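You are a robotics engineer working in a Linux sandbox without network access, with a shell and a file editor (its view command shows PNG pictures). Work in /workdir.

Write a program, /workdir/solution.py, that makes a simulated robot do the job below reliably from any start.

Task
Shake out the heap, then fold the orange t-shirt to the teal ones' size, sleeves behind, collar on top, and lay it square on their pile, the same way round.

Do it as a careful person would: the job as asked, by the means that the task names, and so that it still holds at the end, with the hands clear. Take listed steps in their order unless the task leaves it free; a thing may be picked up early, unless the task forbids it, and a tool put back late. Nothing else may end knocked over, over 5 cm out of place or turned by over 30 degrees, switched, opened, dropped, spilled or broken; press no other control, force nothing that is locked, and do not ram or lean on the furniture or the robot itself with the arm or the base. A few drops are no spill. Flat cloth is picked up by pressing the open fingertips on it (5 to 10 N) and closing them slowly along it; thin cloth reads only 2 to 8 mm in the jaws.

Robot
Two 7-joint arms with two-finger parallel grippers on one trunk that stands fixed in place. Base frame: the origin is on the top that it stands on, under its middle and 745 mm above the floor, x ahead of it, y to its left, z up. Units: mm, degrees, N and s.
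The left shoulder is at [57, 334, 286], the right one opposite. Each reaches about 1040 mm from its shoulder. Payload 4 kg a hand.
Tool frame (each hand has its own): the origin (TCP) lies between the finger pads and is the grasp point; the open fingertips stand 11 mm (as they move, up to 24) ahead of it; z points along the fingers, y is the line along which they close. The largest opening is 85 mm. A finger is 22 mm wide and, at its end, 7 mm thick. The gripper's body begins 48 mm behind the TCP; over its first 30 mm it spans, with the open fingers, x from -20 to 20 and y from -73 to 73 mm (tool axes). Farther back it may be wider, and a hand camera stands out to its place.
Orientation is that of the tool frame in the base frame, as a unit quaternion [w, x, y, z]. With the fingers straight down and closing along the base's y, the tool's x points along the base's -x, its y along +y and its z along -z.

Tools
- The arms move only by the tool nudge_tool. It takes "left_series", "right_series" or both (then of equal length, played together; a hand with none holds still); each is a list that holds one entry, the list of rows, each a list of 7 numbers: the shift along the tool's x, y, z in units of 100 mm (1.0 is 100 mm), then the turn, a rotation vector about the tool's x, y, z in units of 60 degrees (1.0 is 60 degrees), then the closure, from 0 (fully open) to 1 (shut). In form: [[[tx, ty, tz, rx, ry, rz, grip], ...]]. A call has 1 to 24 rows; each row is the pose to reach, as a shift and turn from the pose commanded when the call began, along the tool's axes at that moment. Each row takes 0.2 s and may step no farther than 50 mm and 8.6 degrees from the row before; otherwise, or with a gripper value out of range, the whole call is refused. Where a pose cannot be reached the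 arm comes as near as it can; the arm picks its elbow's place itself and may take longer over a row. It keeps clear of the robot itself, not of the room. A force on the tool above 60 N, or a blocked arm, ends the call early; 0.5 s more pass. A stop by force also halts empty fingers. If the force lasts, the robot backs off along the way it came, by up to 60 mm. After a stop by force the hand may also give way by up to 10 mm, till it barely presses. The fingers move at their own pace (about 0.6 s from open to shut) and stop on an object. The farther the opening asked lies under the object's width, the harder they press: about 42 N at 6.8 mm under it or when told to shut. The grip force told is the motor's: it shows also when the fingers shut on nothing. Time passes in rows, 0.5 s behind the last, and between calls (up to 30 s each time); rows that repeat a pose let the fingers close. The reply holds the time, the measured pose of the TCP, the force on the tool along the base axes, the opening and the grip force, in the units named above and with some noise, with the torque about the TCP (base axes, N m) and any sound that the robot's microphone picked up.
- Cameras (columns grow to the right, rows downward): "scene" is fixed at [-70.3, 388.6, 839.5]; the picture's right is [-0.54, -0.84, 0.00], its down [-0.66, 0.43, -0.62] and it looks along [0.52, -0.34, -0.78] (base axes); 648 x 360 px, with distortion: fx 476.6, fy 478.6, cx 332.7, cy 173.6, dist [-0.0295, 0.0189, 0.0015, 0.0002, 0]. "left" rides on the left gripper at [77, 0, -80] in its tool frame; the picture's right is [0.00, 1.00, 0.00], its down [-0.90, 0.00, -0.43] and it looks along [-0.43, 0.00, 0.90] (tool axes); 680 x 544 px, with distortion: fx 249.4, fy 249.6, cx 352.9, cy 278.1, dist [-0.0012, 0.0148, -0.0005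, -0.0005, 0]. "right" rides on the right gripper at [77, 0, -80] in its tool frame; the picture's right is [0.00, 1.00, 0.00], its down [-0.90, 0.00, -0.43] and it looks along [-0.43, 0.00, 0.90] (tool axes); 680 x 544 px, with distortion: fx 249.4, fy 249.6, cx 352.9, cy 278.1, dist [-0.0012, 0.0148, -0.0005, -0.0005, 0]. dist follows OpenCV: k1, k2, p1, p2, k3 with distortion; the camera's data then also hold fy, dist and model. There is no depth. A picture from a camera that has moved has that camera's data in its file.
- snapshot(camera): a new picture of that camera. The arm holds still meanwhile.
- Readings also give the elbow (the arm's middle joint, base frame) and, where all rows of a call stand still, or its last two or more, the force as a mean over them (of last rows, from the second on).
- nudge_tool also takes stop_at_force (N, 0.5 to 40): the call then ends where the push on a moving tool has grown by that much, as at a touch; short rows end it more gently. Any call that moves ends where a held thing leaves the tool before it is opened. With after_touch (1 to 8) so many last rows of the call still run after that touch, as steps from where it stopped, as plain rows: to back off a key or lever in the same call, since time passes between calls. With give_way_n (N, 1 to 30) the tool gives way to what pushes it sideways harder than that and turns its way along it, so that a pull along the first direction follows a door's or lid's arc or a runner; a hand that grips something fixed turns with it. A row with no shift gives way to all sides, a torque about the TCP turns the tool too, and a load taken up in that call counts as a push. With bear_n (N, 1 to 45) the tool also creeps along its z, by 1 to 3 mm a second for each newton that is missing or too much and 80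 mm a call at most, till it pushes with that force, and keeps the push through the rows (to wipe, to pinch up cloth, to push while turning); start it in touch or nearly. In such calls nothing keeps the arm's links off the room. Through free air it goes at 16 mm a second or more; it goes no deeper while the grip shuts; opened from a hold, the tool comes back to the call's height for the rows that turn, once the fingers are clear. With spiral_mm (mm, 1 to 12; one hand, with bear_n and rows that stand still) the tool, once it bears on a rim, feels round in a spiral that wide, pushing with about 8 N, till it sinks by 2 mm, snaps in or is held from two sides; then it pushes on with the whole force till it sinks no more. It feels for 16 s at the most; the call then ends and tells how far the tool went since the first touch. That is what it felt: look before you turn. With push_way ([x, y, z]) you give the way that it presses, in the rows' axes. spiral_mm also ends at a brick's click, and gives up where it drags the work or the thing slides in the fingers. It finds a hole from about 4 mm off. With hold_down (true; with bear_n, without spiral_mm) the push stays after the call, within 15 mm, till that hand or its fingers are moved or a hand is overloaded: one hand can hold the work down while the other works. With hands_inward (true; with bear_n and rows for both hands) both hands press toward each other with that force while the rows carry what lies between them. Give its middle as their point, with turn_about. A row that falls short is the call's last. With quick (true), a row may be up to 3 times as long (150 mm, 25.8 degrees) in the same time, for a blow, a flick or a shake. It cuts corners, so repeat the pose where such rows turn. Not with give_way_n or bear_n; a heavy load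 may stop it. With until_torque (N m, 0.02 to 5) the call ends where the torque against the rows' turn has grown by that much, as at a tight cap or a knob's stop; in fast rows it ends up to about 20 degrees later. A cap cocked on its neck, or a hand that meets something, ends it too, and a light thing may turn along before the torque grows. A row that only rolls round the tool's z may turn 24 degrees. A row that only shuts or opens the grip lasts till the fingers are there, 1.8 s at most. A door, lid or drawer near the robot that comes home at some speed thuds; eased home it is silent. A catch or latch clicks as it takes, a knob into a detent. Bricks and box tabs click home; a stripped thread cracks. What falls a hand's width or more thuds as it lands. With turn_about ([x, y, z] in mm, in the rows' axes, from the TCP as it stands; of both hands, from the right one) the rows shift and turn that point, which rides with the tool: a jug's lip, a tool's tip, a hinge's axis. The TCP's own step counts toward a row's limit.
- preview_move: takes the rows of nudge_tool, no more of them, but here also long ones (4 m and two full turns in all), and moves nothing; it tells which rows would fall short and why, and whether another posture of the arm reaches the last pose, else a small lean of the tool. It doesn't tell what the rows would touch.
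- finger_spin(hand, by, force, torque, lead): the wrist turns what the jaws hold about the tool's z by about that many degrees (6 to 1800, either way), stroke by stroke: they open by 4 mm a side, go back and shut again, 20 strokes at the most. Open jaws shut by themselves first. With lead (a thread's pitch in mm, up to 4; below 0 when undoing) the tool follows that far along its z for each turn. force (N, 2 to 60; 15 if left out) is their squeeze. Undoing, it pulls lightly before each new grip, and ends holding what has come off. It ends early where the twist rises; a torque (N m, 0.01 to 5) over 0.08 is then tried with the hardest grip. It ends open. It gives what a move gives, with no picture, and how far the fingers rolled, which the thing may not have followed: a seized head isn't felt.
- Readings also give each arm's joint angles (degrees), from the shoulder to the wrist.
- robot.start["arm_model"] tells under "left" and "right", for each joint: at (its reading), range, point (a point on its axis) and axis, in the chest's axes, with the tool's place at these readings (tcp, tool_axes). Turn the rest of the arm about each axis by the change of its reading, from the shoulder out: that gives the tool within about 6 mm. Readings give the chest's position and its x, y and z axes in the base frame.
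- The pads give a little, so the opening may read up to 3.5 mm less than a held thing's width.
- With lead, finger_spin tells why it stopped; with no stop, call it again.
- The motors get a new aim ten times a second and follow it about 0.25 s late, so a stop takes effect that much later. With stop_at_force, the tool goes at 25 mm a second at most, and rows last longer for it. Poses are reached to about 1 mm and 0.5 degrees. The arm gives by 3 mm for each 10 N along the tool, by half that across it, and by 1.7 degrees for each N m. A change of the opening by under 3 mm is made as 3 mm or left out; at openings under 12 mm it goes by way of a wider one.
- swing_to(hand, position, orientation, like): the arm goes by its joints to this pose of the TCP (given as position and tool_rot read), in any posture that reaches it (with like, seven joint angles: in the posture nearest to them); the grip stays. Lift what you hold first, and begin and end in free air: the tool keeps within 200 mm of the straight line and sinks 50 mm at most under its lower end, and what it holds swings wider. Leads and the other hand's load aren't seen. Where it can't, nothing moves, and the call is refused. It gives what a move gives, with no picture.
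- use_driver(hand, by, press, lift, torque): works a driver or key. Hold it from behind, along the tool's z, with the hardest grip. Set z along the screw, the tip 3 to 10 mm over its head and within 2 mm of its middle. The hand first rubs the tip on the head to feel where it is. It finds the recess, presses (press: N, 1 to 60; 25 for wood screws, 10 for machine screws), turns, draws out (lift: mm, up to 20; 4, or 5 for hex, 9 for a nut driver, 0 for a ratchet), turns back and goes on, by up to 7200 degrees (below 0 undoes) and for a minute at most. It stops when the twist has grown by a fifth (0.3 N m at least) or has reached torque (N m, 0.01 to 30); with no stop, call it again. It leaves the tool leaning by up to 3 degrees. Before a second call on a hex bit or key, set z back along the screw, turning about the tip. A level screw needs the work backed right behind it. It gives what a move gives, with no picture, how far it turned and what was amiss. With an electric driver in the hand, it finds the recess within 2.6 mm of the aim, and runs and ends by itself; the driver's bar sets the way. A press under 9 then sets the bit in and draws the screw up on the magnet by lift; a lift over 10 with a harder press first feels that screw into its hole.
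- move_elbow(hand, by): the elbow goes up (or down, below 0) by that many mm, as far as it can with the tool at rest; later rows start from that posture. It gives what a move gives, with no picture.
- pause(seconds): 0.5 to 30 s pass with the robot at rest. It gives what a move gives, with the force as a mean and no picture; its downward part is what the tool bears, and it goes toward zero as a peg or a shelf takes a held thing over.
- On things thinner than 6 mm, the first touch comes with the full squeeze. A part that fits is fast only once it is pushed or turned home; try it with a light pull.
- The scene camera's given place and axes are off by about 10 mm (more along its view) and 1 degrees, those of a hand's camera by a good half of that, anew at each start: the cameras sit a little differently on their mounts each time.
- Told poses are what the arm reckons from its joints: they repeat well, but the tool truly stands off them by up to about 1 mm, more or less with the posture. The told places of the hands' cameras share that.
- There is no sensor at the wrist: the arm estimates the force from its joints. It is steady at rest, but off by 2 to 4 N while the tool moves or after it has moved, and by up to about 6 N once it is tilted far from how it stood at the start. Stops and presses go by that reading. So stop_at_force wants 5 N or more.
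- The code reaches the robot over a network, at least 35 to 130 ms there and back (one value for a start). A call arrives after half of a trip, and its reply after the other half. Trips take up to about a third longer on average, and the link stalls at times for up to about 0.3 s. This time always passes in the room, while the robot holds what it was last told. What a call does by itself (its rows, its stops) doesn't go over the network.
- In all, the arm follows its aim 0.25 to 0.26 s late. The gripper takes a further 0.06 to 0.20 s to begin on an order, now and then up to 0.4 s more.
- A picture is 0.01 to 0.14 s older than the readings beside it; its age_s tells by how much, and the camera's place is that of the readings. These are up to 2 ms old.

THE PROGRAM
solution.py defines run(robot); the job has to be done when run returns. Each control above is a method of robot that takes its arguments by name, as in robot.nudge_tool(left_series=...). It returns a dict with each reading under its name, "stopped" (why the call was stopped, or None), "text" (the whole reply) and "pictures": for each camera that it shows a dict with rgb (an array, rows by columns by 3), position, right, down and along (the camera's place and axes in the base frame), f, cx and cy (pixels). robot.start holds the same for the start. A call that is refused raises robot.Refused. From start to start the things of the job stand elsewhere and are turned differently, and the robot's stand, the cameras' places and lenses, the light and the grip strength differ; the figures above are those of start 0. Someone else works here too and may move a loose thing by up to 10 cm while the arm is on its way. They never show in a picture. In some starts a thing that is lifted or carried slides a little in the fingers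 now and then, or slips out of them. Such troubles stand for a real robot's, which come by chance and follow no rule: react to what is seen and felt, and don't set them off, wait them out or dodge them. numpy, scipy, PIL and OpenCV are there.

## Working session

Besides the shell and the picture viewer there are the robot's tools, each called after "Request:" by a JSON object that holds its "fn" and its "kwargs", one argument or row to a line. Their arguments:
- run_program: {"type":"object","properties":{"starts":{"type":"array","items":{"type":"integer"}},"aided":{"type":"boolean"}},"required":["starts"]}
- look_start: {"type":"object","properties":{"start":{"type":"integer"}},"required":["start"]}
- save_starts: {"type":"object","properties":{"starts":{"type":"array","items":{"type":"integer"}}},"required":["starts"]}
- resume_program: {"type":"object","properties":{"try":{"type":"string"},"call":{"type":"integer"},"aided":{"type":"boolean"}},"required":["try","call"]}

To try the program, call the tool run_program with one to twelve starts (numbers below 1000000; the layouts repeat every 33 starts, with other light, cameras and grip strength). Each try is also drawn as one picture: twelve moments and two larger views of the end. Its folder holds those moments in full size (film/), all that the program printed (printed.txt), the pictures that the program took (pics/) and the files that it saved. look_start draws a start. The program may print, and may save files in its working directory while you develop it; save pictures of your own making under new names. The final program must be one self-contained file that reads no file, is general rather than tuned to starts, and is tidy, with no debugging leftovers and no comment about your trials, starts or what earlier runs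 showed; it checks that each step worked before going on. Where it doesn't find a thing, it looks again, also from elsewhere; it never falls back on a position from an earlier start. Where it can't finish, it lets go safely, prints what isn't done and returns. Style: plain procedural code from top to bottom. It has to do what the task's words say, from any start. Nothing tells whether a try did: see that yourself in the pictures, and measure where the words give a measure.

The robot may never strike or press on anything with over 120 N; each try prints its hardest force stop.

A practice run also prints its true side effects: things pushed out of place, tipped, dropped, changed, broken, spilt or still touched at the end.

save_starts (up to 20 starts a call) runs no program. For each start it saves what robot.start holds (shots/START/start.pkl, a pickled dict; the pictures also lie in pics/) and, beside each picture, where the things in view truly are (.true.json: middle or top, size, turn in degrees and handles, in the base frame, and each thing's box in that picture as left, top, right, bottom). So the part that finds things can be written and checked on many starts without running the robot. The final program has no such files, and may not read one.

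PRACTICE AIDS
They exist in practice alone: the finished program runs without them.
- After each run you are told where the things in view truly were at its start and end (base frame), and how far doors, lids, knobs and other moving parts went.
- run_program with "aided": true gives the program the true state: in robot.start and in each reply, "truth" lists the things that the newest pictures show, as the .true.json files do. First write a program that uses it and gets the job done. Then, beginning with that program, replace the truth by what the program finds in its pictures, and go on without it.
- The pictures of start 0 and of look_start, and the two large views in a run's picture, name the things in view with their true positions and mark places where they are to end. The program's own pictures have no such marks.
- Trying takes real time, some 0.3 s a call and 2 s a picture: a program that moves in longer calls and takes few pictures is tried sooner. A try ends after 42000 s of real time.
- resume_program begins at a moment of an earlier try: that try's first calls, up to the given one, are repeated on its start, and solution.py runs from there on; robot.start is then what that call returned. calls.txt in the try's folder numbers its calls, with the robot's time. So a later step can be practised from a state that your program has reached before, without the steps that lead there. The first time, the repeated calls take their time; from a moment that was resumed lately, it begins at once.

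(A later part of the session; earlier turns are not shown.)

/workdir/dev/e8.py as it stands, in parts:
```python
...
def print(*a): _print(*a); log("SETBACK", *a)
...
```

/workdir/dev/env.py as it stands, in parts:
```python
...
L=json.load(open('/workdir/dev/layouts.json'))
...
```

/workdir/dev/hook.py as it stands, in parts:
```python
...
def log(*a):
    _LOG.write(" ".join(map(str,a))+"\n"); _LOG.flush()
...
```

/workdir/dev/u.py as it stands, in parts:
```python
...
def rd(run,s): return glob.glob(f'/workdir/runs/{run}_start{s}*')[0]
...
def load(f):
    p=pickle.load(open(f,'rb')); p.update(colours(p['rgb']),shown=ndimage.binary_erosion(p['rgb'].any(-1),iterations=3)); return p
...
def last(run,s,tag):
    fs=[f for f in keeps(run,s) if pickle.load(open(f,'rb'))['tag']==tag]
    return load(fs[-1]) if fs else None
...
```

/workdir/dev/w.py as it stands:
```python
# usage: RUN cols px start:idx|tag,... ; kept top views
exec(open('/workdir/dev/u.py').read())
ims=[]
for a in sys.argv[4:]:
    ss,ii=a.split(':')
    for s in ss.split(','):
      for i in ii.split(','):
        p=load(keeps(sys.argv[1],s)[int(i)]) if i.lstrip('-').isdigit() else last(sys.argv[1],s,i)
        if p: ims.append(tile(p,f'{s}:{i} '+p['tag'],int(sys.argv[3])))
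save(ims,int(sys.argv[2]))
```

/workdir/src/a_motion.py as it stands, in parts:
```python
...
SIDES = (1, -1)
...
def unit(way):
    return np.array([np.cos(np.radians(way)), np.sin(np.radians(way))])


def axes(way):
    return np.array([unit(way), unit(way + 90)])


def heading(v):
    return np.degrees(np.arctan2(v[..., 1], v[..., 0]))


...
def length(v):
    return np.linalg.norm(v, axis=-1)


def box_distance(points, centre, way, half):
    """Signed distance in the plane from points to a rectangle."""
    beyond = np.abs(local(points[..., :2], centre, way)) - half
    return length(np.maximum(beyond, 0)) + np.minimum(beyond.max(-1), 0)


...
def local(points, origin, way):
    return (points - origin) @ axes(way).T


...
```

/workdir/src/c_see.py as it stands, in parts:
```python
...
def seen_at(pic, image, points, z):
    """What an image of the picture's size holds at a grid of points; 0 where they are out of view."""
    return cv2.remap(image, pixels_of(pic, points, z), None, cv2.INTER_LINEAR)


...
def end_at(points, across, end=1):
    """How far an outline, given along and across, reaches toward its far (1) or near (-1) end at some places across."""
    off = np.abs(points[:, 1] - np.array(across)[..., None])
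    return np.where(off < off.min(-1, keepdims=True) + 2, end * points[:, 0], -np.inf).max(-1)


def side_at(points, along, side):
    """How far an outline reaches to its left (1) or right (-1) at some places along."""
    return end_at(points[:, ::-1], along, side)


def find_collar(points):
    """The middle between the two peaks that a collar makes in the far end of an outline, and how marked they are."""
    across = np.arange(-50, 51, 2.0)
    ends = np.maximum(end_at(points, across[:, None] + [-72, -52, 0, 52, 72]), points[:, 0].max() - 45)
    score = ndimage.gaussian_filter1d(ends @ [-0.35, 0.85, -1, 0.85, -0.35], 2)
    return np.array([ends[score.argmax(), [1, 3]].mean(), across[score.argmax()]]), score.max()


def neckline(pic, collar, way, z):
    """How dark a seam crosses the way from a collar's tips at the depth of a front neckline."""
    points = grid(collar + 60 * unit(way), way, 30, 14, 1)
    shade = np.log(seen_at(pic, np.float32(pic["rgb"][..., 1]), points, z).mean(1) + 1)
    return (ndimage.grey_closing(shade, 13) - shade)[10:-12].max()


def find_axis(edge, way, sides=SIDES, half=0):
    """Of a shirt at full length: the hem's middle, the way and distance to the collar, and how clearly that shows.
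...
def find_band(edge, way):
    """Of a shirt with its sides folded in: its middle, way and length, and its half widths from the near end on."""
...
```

View /workdir/pics/v.png

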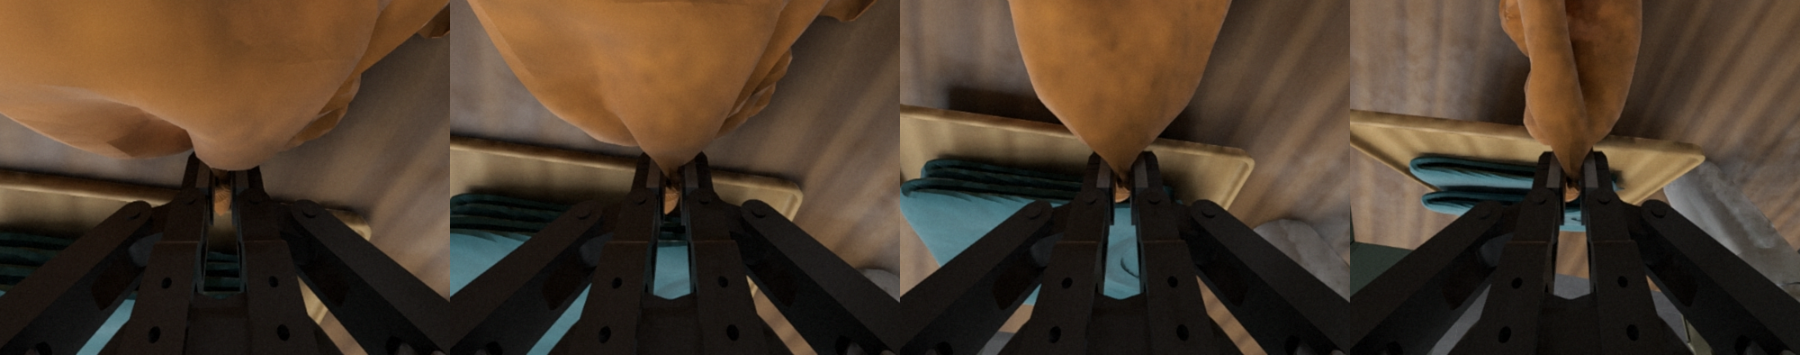

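View /workdir/runs/019_start262/film.png

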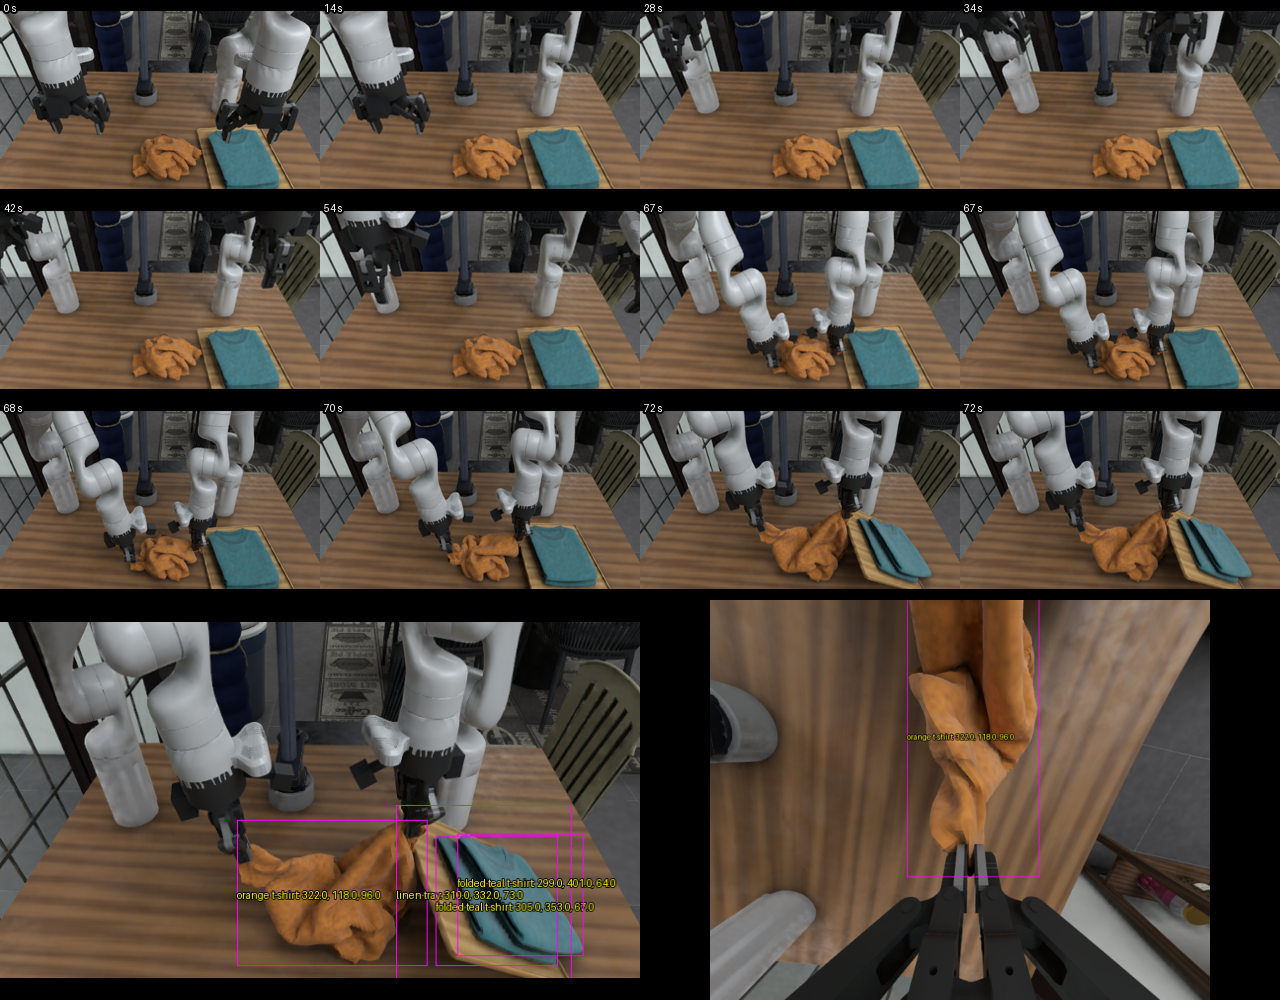

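```bash
cd /workdir; cat > dev/q2.py <<'E'
exec(open('/workdir/dev/u.py').read())
import os
runs={}
for d in glob.glob('/workdir/runs/*'):
    m=re.match(r'(\d+)_start(\d+)',os.path.basename(d))
    if m: runs.setdefault(int(m[2])%33,[]).append(m[1])
out=[]
for n in range(33):
    T=json.load(open(f'/workdir/shots/{n}/pics/000_scene.true.json'))['things']
    o=L[str(n)]; e=np.array(o['ends']); tr=[t for t in T if 'tray' in t['name']]
    c,y=(np.array(tr[0]['centre'][:2]),tr[0]['yaw']) if tr else (np.array(o['tray']),o['yaw']-1)
    pts=e.mean(0)+np.array([(-10,121),(-62,38),(-88,-8),(-38,-72),(0,-118),(85,-112),(110,0),(80,70),(45,105),(-55,80)])@axes(heading(e[0]-e[1])-90)
    d=box_distance(pts,c,y-90,np.array([143.5,124])); out.append((round(d.min()),n,int(d.argmin()),round(d[0]),sorted(runs.get(n,[]))))
for o in sorted(out): print(o)
E
python3 dev/q2.py
```

```text
(-3, 10, 8, 8, ['010', '011', '012', '015'])
(2, 31, 0, 2, ['018', '019'])
(9, 17, 0, 9, ['012', '013', '014', '015', '018'])
(13, 18, 8, 71, ['010', '012', '018'])
(19, 12, 0, 19, ['016', '018'])
(27, 15, 8, 44, ['010', '012', '013', '014', '018'])
(33, 11, 0, 33, ['011', '013', '014', '018'])
(37, 9, 0, 37, ['016'])
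(44, 0, 8, 97, ['010', '011', '012', '013', '014', '015'])
(46, 22, 8, 68, ['010', '012', '013', '014', '015', '018'])
(55, 7, 0, 55, ['013', '014', '018'])
(58, 1, 0, 58, ['002', '004', '005', '009', '011', '016'])
(58, 3, 8, 86, ['013', '014', '018'])
(59, 4, 8, 81, ['013', '014', '015'])
(65, 2, 7, 107, ['010', '011', '012', '013', '014', '015'])
(67, 19, 0, 67, ['009', '011', '016'])
(68, 27, 7, 118, ['010', '015'])
(70, 28, 0, 70, ['006', '008', '009', '016'])
(80, 24, 8, 82, ['009', '016'])
(83, 13, 6, 150, ['009', '010', '011', '012', '016'])
(84, 8, 7, 117, ['006', '007', '008', '009', '010', '011', '012', '015'])
(85, 32, 0, 85, ['010', '012', '018'])
(89, 16, 8, 106, ['009', '011', '016'])
(90, 21, 8, 98, ['006', '008', '009', '010', '011', '012', '016'])
(93, 14, 8, 114, ['009', '011', '016'])
(93, 20, 8, 108, ['010', '012', '015'])
(94, 6, 8, 120, ['009', '011', '016'])
(101, 5, 0, 101, ['013', '014', '015'])
(108, 23, 8, 134, ['013', '014', '015'])
(114, 25, 8, 126, ['013', '014', '015'])
(118, 26, 8, 120, ['016'])
(133, 29, 0, 133, ['006', '008', '009', '018'])
(148, 30, 8, 152, ['009', '018'])
```

```bash
cd /workdir && python3 dev/w.py 018 4 400 253:0,1,2,3,4,5 263:2,3,4,5 243:4,5; grep "^REP\|SETB" runs/018_start253/log.txt | cut -c1-200
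```

```text
REP heap t 50 cov 0.71 [109.  90.] 38.6765875924404 [440. 520. 355. 470.]
REP tray [374.   4.] -52 to [332. 244.] -45
REP heap t 75 cov 0.74 [109.  90.] 38.6765875924404 [440. 520. 355. 470.]
REP shake t 136 cov 2.67 hem 296 edge -27
REP flat t 174 cov 3.58 tall 434 edge 14 [161.0, 153.0, 146.0, 177.0, 112.0] [155.0, 156.0, 156.0, 209.0, 127.0] hem [1.0, 0.0, -1.0]
REP left t 198 cov 2.80 tall 432 edge 12 [76.0, 81.0, 82.0, 86.0, 99.0] [155.0, 157.0, 155.0, 208.0, 129.0]
REP right t 225 cov 2.06 tall 429 edge 9 [82.0, 90.0, 91.0, 112.0, 118.0] [76.0, 84.0, 85.0, 85.0, 85.0]
REP half t 258 cov 0.95 tall 241 [152.0, 200.0, 205.0, 207.0, 109.0]
SETBACK fold_in_half: the shirt does not lie at full length.
REP half t 263 cov 0.96 tall 243 [145.0, 199.0, 207.0, 208.0, 109.0]
SETBACK fold_in_half: the shirt does not lie at full length.
REP half t 269 cov 0.96 tall 243 [134.0, 198.0, 206.0, 207.0, 110.0]
SETBACK Not done: the shirt is not folded to size.
SETBACK Not done: the tray is not back in its place.
```

View /workdir/pics/v.png

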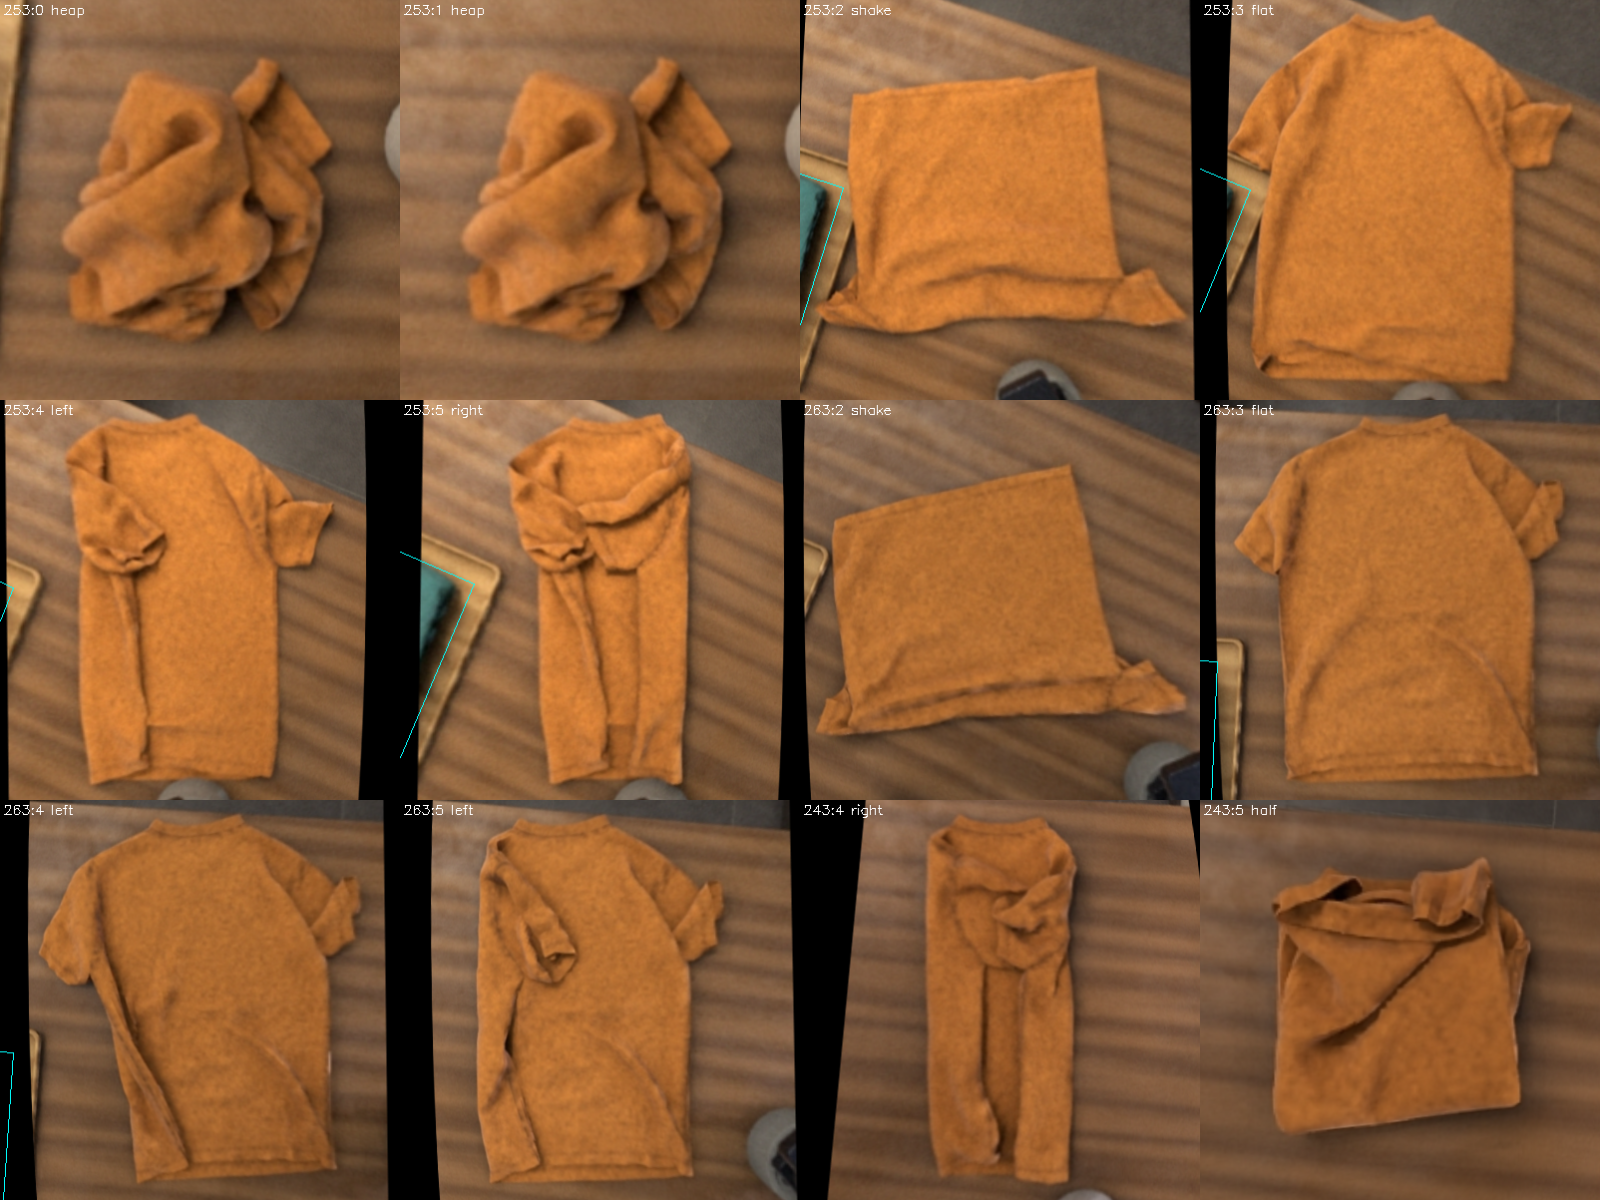

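```bash
cd /workdir && python3 dev/w.py 018 4 400 253,234,238,242,246,263,249,260,261,248:half; for s in 253; do awk '/^STEP half/{c++} c==1' runs/018_start$s/log.txt | grep -v "TRUTH\|preview" | sed 's/ sw [0-9]* j \[[^]]*\]//g' | cut -c1-200 | head -14; done;  awk '/^STEP left/{c++} c==1' runs/018_start263/log.txt | grep -v "TRUTH\|preview" | sed 's/ sw [0-9]* j \[[^]]*\]//g' | cut -c1-200 | head -10
```

```text
STEP half
119 nudge_tool t=227.9 real 2774 | [192, 33, 259, 129, 4, -11] g 71.6 F [0, 0, 2] | [375, -177, 286, 117, 8, 5] g 71.6 F [2, 1, 1]
120 swing_to t=231.7 real 2784 | [191, 33, 260, 129, 4, -12] g 71.6 F [0, 1, 1] | [375, -177, 286, 117, 8, 5] g 71.6 F [2, 1, 1]
121 nudge_tool t=233.4 real 2789 | [148, 94, 179, 190, 5, -15] g 58.8 F [0, 0, 0] | [233, -154, 193, 99, 14, 10] g 58.4 F [0, 2, 1]
122 swing_to t=236.1 real 2794 | [148, 94, 180, 189, 5, -15] g 58.8 F [0, 1, -1] | [234, -155, 193, 100, 14, 9] g 58.4 F [0, 2, 1]
123 nudge_tool t=237.7 real 2799 | [98, 73, 100, 248, 1, -4] g 44.8 F [0, 1, 0] | [59, -61, 98, 91, 16, -6] g 45.6 F [2, 0, 1]
124 swing_to t=240.2 real 2805 | [97, 73, 100, 248, 1, -4] g 44.8 F [0, 2, 0] | [60, -60, 98, 91, 16, -7] g 45.6 F [1, 0, 1]
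128 nudge_tool t=246.0 real 2920 | [99, 70, 3, 265, 2, 0] g 4.8 F [4, 1, 10] | [57, -41, 9, 149, 32, -16] g 4.4 F [4, 3, 14]
129 nudge_tool t=250.5 real 3107 | [433, -41, 31, 265, 26, -12] g 4.4 F [0, 0, 0] | [396, -158, 34, 149, 15, -6] g 4.0 F [1, 2, 0]
130 nudge_tool t=251.5 real 3141 | [433, -40, 34, 265, 26, -12] g 30.4 F [1, 0, 0] | [396, -158, 36, 149, 15, -6] g 30.0 F [1, 2, 0]
131 nudge_tool t=253.3 real 3189 | [452, -44, 145, 265, 23, -10] g 30.4 F [0, -1, 1] | [412, -165, 147, 149, 17, -9] g 30.0 F [2, 2, 1]
132 nudge_tool t=254.8 real 3204 | [411, 13, 197, 261, 14, -8] g 48.4 F [1, 0, 0] | [446, -276, 227, 143, 11, -3] g 48.0 F [0, 3, 1]
133 nudge_tool t=256.7 real 3208 | [358, -29, 248, 256, 6, -5] g 66.4 F [1, 0, 0] | [485, -285, 303, 139, 3, -1] g 67.2 F [1, 3, 1]
134 nudge_tool t=257.8 real 3210 | [354, -116, 299, 252, 0, 0] g 85.2 F [0, 0, 0] | [483, -253, 381, 134, -2, 1] g 85.2 F [0, 2, 1]
STEP left
78 nudge_tool t=155.9 real 1784 | [432, 362, 287, 198, 7, 0] g 69.9 F [2, -1, 0] | [369, 75, 294, 198, 0, 0] g 70.5 F [0, 1, 1]
79 swing_to t=158.6 real 1792 | [432, 362, 286, 197, 7, 1] g 69.9 F [1, 0, 1] | [369, 75, 294, 198, 0, 0] g 70.5 F [0, 1, 1]
80 nudge_tool t=159.8 real 1796 | [340, 371, 193, 168, 12, 1] g 54.9 F [1, 0, 3] | [460, 112, 196, 168, 0, 0] g 55.2 F [0, -1, 1]
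81 nudge_tool t=161.7 real 1802 | [268, 330, 100, 139, 10, -3] g 40.0 F [-2, 0, 2] | [509, 194, 100, 139, 0, -1] g 40.0 F [-1, 1, -1]
82 swing_to t=164.4 real 1809 | [267, 330, 99, 139, 11, -3] g 40.0 F [-1, 0, 1] | [509, 194, 100, 139, 0, -1] g 40.0 F [-1, 1, -1]
83 swing_to t=167.5 real 1821 | [267, 330, 99, 139, 11, -3] g 40.0 F [-1, 0, 1] | [511, 195, 99, 139, 0, -1] g 40.0 F [0, -1, -1]
87 nudge_tool t=170.1 real 1872 | [254, 315, 4, 137, 9, -8] g 2.3 F [1, 3, 9] | [500, 182, 4, 138, 0, -2] g 1.6 F [2, 1, 6]
88 nudge_tool t=173.2 real 1953 | [192, 245, 16, 138, -2, -27] g 2.3 F [-2, 0, 1] | [364, 26, 15, 140, -12, -14] g 0.0 F [0, 2, -2]
89 nudge_tool t=174.9 real 1979 | [192, 245, 19, 137, -2, -27] g 30.4 F [-2, 1, 0] | [363, 26, 18, 140, -12, -14] g 30.0 F [0, 1, -2]
```

View /workdir/pics/v.png

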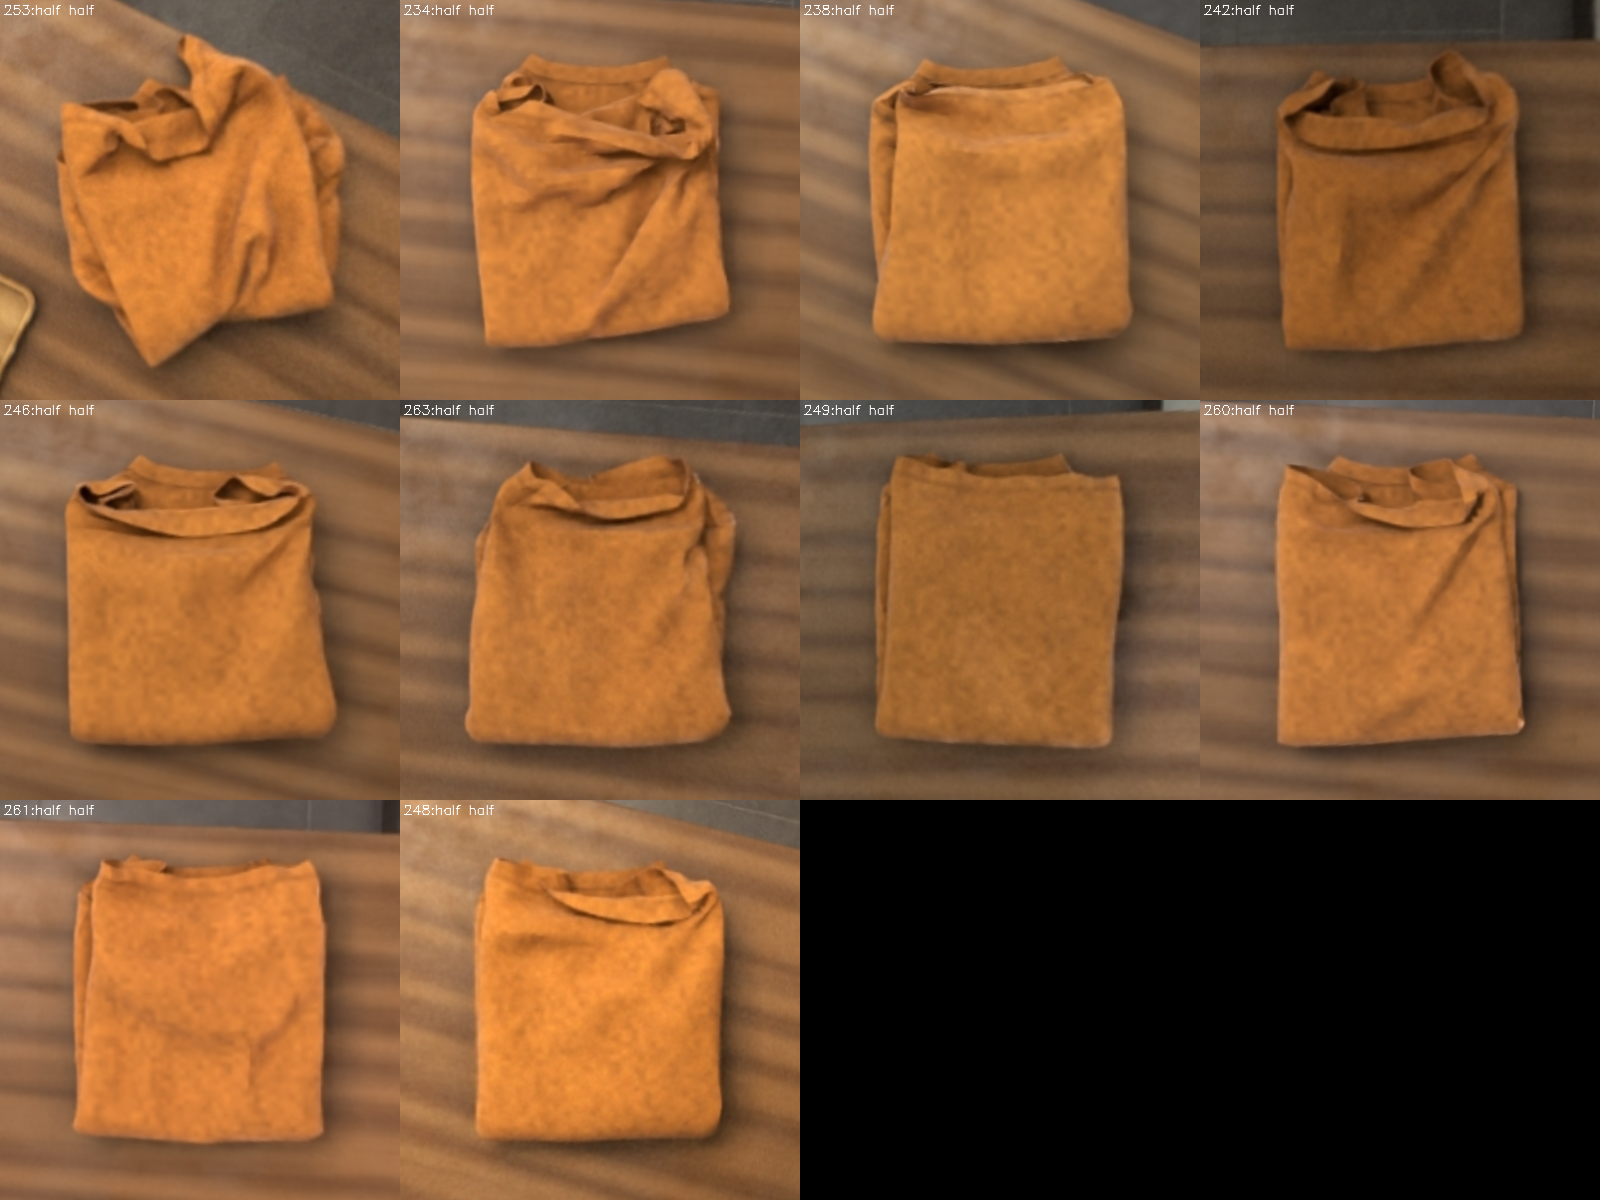

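```bash
cd /workdir && cat dev/p1.py; cat > dev/q3.py <<'E'
exec(open('/workdir/dev/u.py').read())
def calls(run,s):
    tag='start'; out=[]
    for l in open(rd(run,s)+'/log.txt'):
        if l.startswith('STEP'): tag=l.split()[1]
        m=re.findall(r'\| (\[[^]]*\]) g ([-\d.]+)',l)
        if len(m)==2 and 'preview' not in l: out.append((tag,np.array([json.loads(a)+[float(g)] for a,g in m])))
    return out
if __name__=='__main__':
  for s in sys.argv[2:]:
    q=[q for t,q in calls(sys.argv[1],s) if t=='flat' and q[0,6]<12][-1]
    way=heading(q[0,:2]-q[1,:2])-90; o=q[:,:2].mean(0)-20*unit(way); out=[s,o.round(),round(way)]
    for tag in ('flat','right'):
        p=last(sys.argv[1],s,tag); e=local(p['shirt']['edge'],o,way)
        out+=[tag,(-end_at(e,[70,0,-70],-1)).round(),round(e[:,0].max()),'mast',round(length(p['shirt']['edge']).min())]
    out+=[[round(s_*float(side_at(e,30,s_))) for s_ in SIDES]]
    print(*out)
E
python3 dev/q3.py 018 234 238 242 246 263 253 243 249 260 261 248;  python3 dev/q3.py 015 220
```

```text
# planned rooms per layout
exec(open('/workdir/dev/u.py').read())
def stage(st):
    o=L[str(st)]; f,l=o['front']-3,o['left']-12; st0=pickle.load(open(f'/workdir/shots/{st}/start.pkl','rb'))
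    S.clear(); S.update(model=st0['arm_model'],now=st0,table=(o['a']+90.*np.arange(4),np.array([f,l,800-f,1090-l])),shirt={},pile=dict(centre=np.array(o['tray']),way=o['yaw']-90,half=np.array([109,90.]),top=46))
    S['tray']=dict(S['pile'],half=np.array([145,125.])); c0=flat_room([tray_place()])[0][0],spread_room([tray_place()])[0][0]
    p=better_tray_place(np.array(o['heap']))
    if p:
        for n in('pile','tray'): S[n].update(centre=p[0],way=p[1])
    return p,c0,flat_room([tray_place()])[0],spread_room([tray_place()])[0]
if 'p1' in sys.argv[0]:
  ims=[]
  for st in map(int,sys.argv[1:]):
    t=time.process_time(); p,c0,F,Sp=stage(st); o=L[str(st)]
    print(st,np.round(c0),'moved %.0f'%length(p[0]-o['tray']) if p else '',round(F[0]),round(Sp[0]),'cpu %.1f'%(time.process_time()-t))
    im=np.full((200,270,3),255,np.uint8); px=lambda P:np.int32((np.array([620,700])-np.array(P)@axes(o['a']).T)[...,::-1]/4)
    pl=lambda P,c,cl=True:cv2.polylines(im,[px(P)],cl,c); d=S['table'][1]
    pl(np.array([(d[0],d[1]),(d[0],-d[3]),(-d[2],-d[3]),(-d[2],d[1])])@axes(o['a']),(0,0,0))
    for q in ((0,0),(60,330),(60,-330)): cv2.circle(im,tuple(px(q).tolist()),12,(90,90,90),-1)
    pl(o['tray']+box_corners(S['tray']['half'])@axes(o['yaw']-90),(200,200,200)); pl(S['tray']['centre']+box_corners(S['tray']['half'])@axes(S['tray']['way']),(130,130,0))
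    m=lambda h:np.array(h+[(a,-b) for a,b in h[::-1]])
    pl(F[1]+m([(0,158),(240,158),(240,195),(330,195),(380,132),(415,55)])@axes(F[2]),(0,120,255)); pl(Sp[1]+m([(0,150),(-250,158),(-270,220),(-305,220)])@axes(Sp[2]),(255,0,0))
    for s in SIDES: pl(Sp[1]+(np.array(spread_path(217))[:,:2]*(1,s))@axes(Sp[2]),(0,0,255),False)
    cv2.putText(im,str(st),(3,14),0,.5,(0,0,0)); ims.append(im)
  save(ims[:20],5)
234 [147.  50.] -37 flat [-24. -25. -32.] 392 mast 54 right [-43. -41. -46.] 385 mast 71 [90, -90]
238 [152. 124.] -22 flat [-37. -34. -34.] 386 mast 65 right [-50. -51. -55.] 385 mast 104 [84, -86]
242 [152. -22.] -47 flat [-30. -30. -29.] 409 mast 91 right [-32. -32. -33.] 406 mast 91 [92, -79]
246 [128. -23.] -32 flat [-34. -38. -39.] 401 mast 82 right [-35. -38. -43.] 397 mast 81 [88, -91]
263 [169. 215.] -42 flat [-26. -24. -22.] 422 mast 128 right [-36. -30. -11.] 413 mast 204 [99, -69]
253 [103.  16.] -22 flat [-34. -35. -35.] 405 mast 56 right [ -9. -36. -34.] 397 mast 56 [76, -89]
243 [ 168. -208.] 5 flat [-45. -48. -49.] 394 mast 141 right [-23. -46. -59.] 393 mast 194 [75, -100]
249 [118. -30.] 0 flat [-27. -32. -36.] 409 mast 86 right [-30. -34. -40.] 407 mast 83 [86, -77]
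260 [209. -88.] 0 flat [-21. -17. -19.] 408 mast 187 right [-36. -36. -37.] 406 mast 174 [90, -83]
261 [168. -10.] 0 flat [-27. -28. -25.] 416 mast 140 right [-30. -30. -27.] 412 mast 138 [82, -84]
248 [168.  18.] -32 flat [-31. -29. -27.] 409 mast 107 right [-35. -28. -27.] 407 mast 106 [81, -90]
220 [103.  16.] -22 flat [-21. -24. -26.] 414 mast 63 right [-29. -25. -27.] 410 mast 63 [86, -87]
```

```bash
cd /workdir && for d in runs/012* runs/014* runs/015* runs/016* runs/018*; do echo -n "$(basename $d | sed 's/_start/:/') "; grep -h "^REP \(flat\|right\)" $d/log.txt | sed 's/.*edge \([-0-9]*\).*/\1/' | cut -c1-12 | tr '\n' ' '; echo; done | awk '$2>0 || $3>0' ; python3 dev/p1.py 22 3 15 2 23 0 4 5 7 11 17 25 32 18 31
```

```text
012:101 REP flat ope REP right op 
012:107 REP flat ope REP right op 
012:109 REP flat ope REP right op 
012:112 REP flat ope REP right op 
012:116 REP flat ope REP right op 
012:117 REP flat ope REP right op 
012:119 REP flat ope REP right op 
012:120 REP flat ope REP right op 
012:121 REP flat ope REP right op 
012:131 REP flat ope REP right op 
012:99 REP flat ope REP right op 
014:165 9 6 
014:167 12 10 
014:168 6 2 
014:176 1 -1 
014:180 5 -1 
014:187 14 14 14 14 
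014:188 11 7 
015:218 1 -1 
015:220 16 18 
015:221 4 1 
015:223 3 0 
016:210 REP flat t 1 REP flat t 1 
016:222 5 4 1 
016:224 -20 3 1 
016:226 8 3 
018:253 14 9 
018:262 19 REP flat t 2 
22 [20149. 18582.] moved 244 2885 806 cpu 4.6
3 [ 3437. 10009.] moved 226 56 116 cpu 9.3
15 [17794.  9807.] moved 226 169 357 cpu 10.9
2 [ 6443. 11428.] moved 226 175 221 cpu 7.2
23 [16712. 10614.] moved 233 293 446 cpu 5.6
0 [3980. 3855.] moved 233 149 188 cpu 3.2
4 [1313. 1476.] moved 216 42 21 cpu 10.3
5 [2248. 4006.] moved 233 133 67 cpu 5.7
7 [4167. 1470.] moved 244 50 49 cpu 5.9
11 [431. 668.]  431 668 cpu 2.1
17 [ 535. 1205.] moved 200 21 38 cpu 8.4
25 [633. 769.]  633 769 cpu 9.9
32 [3798. 2822.] moved 189 131 164 cpu 3.7
18 [65. 58.]  65 58 cpu 2.0
31 [ 5. 16.]  5 16 cpu 2.0
```

View /workdir/pics/v.png

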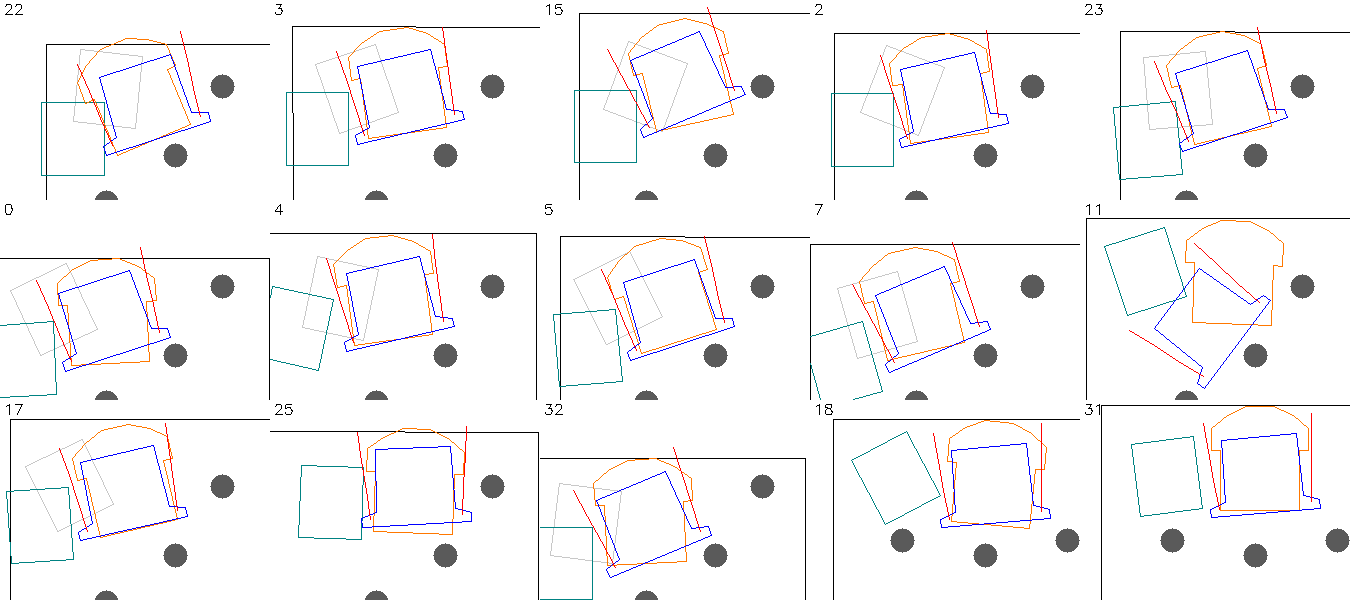

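```bash
cd /workdir; cat > dev/q4.py <<'E'
exec(open('/workdir/dev/u.py').read())
import os
def neck2(pic, collar, way, z, wide=30, bend=95):
    deep, across = np.meshgrid(np.arange(25, 90.0), np.arange(-wide, wide+1.0), indexing="ij")
    points = collar + np.stack([deep - across ** 2 / bend, across], -1) @ axes(way)
    shade = np.log(seen_at(pic, np.float32(pic["rgb"][..., :2].sum(-1)), points, z).mean(1) + 1)
    return (ndimage.grey_closing(shade, 15) - shade)[12:-12].max()
R={'flat':[],'pile':[]}
for d in sorted(glob.glob('/workdir/runs/01[4568]*')):
    r,s=re.match(r'(\d+)_start(\d+)',os.path.basename(d)).groups()
    if s in('262','210','188','169','170','187','190'): continue
    for tag in R:
        p=last(r,s,tag)
        if not p: continue
        sh=p['shirt']
        if tag=='pile':
            c,way,_,_=find_band(sh['edge'],sh['way']); col=c-find_collar(local(sh['edge'],c,way+180))[0]@axes(way)
        else:
            hem,way,tall,_=find_axis(sh['edge'],sh['way']); col=hem+tall*unit(way); way+=180
        R[tag].append([int(s),neckline(p,col,way,sh['z'])]+[neck2(p,col,way,sh['z'],w,b) for w,b in((20,70),(30,70),(30,95),(40,70))]+[max(neck2(p,col+o*unit(way+90),way,sh['z'],w,65) for o in(-8,-4,0,4,8)) for w in (30,40)])
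for t in R:
    a=np.array(R[t]); print(t,len(a))
    for j in range(1,a.shape[1]):
        o=np.argsort(a[:,j]*(1 if t=='pile' else -1))[:6]; print(j,[(int(a[i,0]),round(float(a[i,j]),3)) for i in o],np.median(a[:,j]).round(3))
E
python3 dev/q4.py
```

```text
flat 41
1 [(167, 0.041), (218, 0.041), (219, 0.041), (249, 0.04), (261, 0.04), (206, 0.039)] 0.028
2 [(261, 0.047), (260, 0.046), (199, 0.043), (249, 0.042), (218, 0.042), (167, 0.042)] 0.035
3 [(243, 0.037), (260, 0.037), (261, 0.036), (224, 0.035), (167, 0.033), (217, 0.032)] 0.027
4 [(249, 0.033), (253, 0.032), (260, 0.031), (224, 0.031), (199, 0.029), (217, 0.029)] 0.023
5 [(243, 0.029), (260, 0.028), (261, 0.027), (217, 0.027), (248, 0.026), (246, 0.026)] 0.021
6 [(261, 0.038), (243, 0.037), (260, 0.037), (206, 0.037), (200, 0.036), (224, 0.035)] 0.03
7 [(261, 0.029), (243, 0.029), (208, 0.028), (200, 0.028), (248, 0.027), (246, 0.027)] 0.023
pile 40
1 [(261, 0.031), (203, 0.035), (172, 0.043), (168, 0.06), (204, 0.071), (238, 0.078)] 0.182
2 [(261, 0.014), (203, 0.041), (204, 0.063), (211, 0.071), (238, 0.072), (168, 0.087)] 0.14
3 [(261, 0.008), (238, 0.042), (203, 0.042), (217, 0.051), (211, 0.057), (204, 0.065)] 0.133
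4 [(261, 0.015), (203, 0.039), (238, 0.041), (211, 0.048), (217, 0.051), (221, 0.075)] 0.116
5 [(217, 0.013), (261, 0.02), (238, 0.035), (198, 0.039), (221, 0.044), (212, 0.045)] 0.104
6 [(261, 0.051), (204, 0.074), (211, 0.075), (263, 0.083), (214, 0.102), (168, 0.105)] 0.159
7 [(261, 0.042), (204, 0.06), (211, 0.072), (221, 0.08), (263, 0.081), (176, 0.082)] 0.137
```

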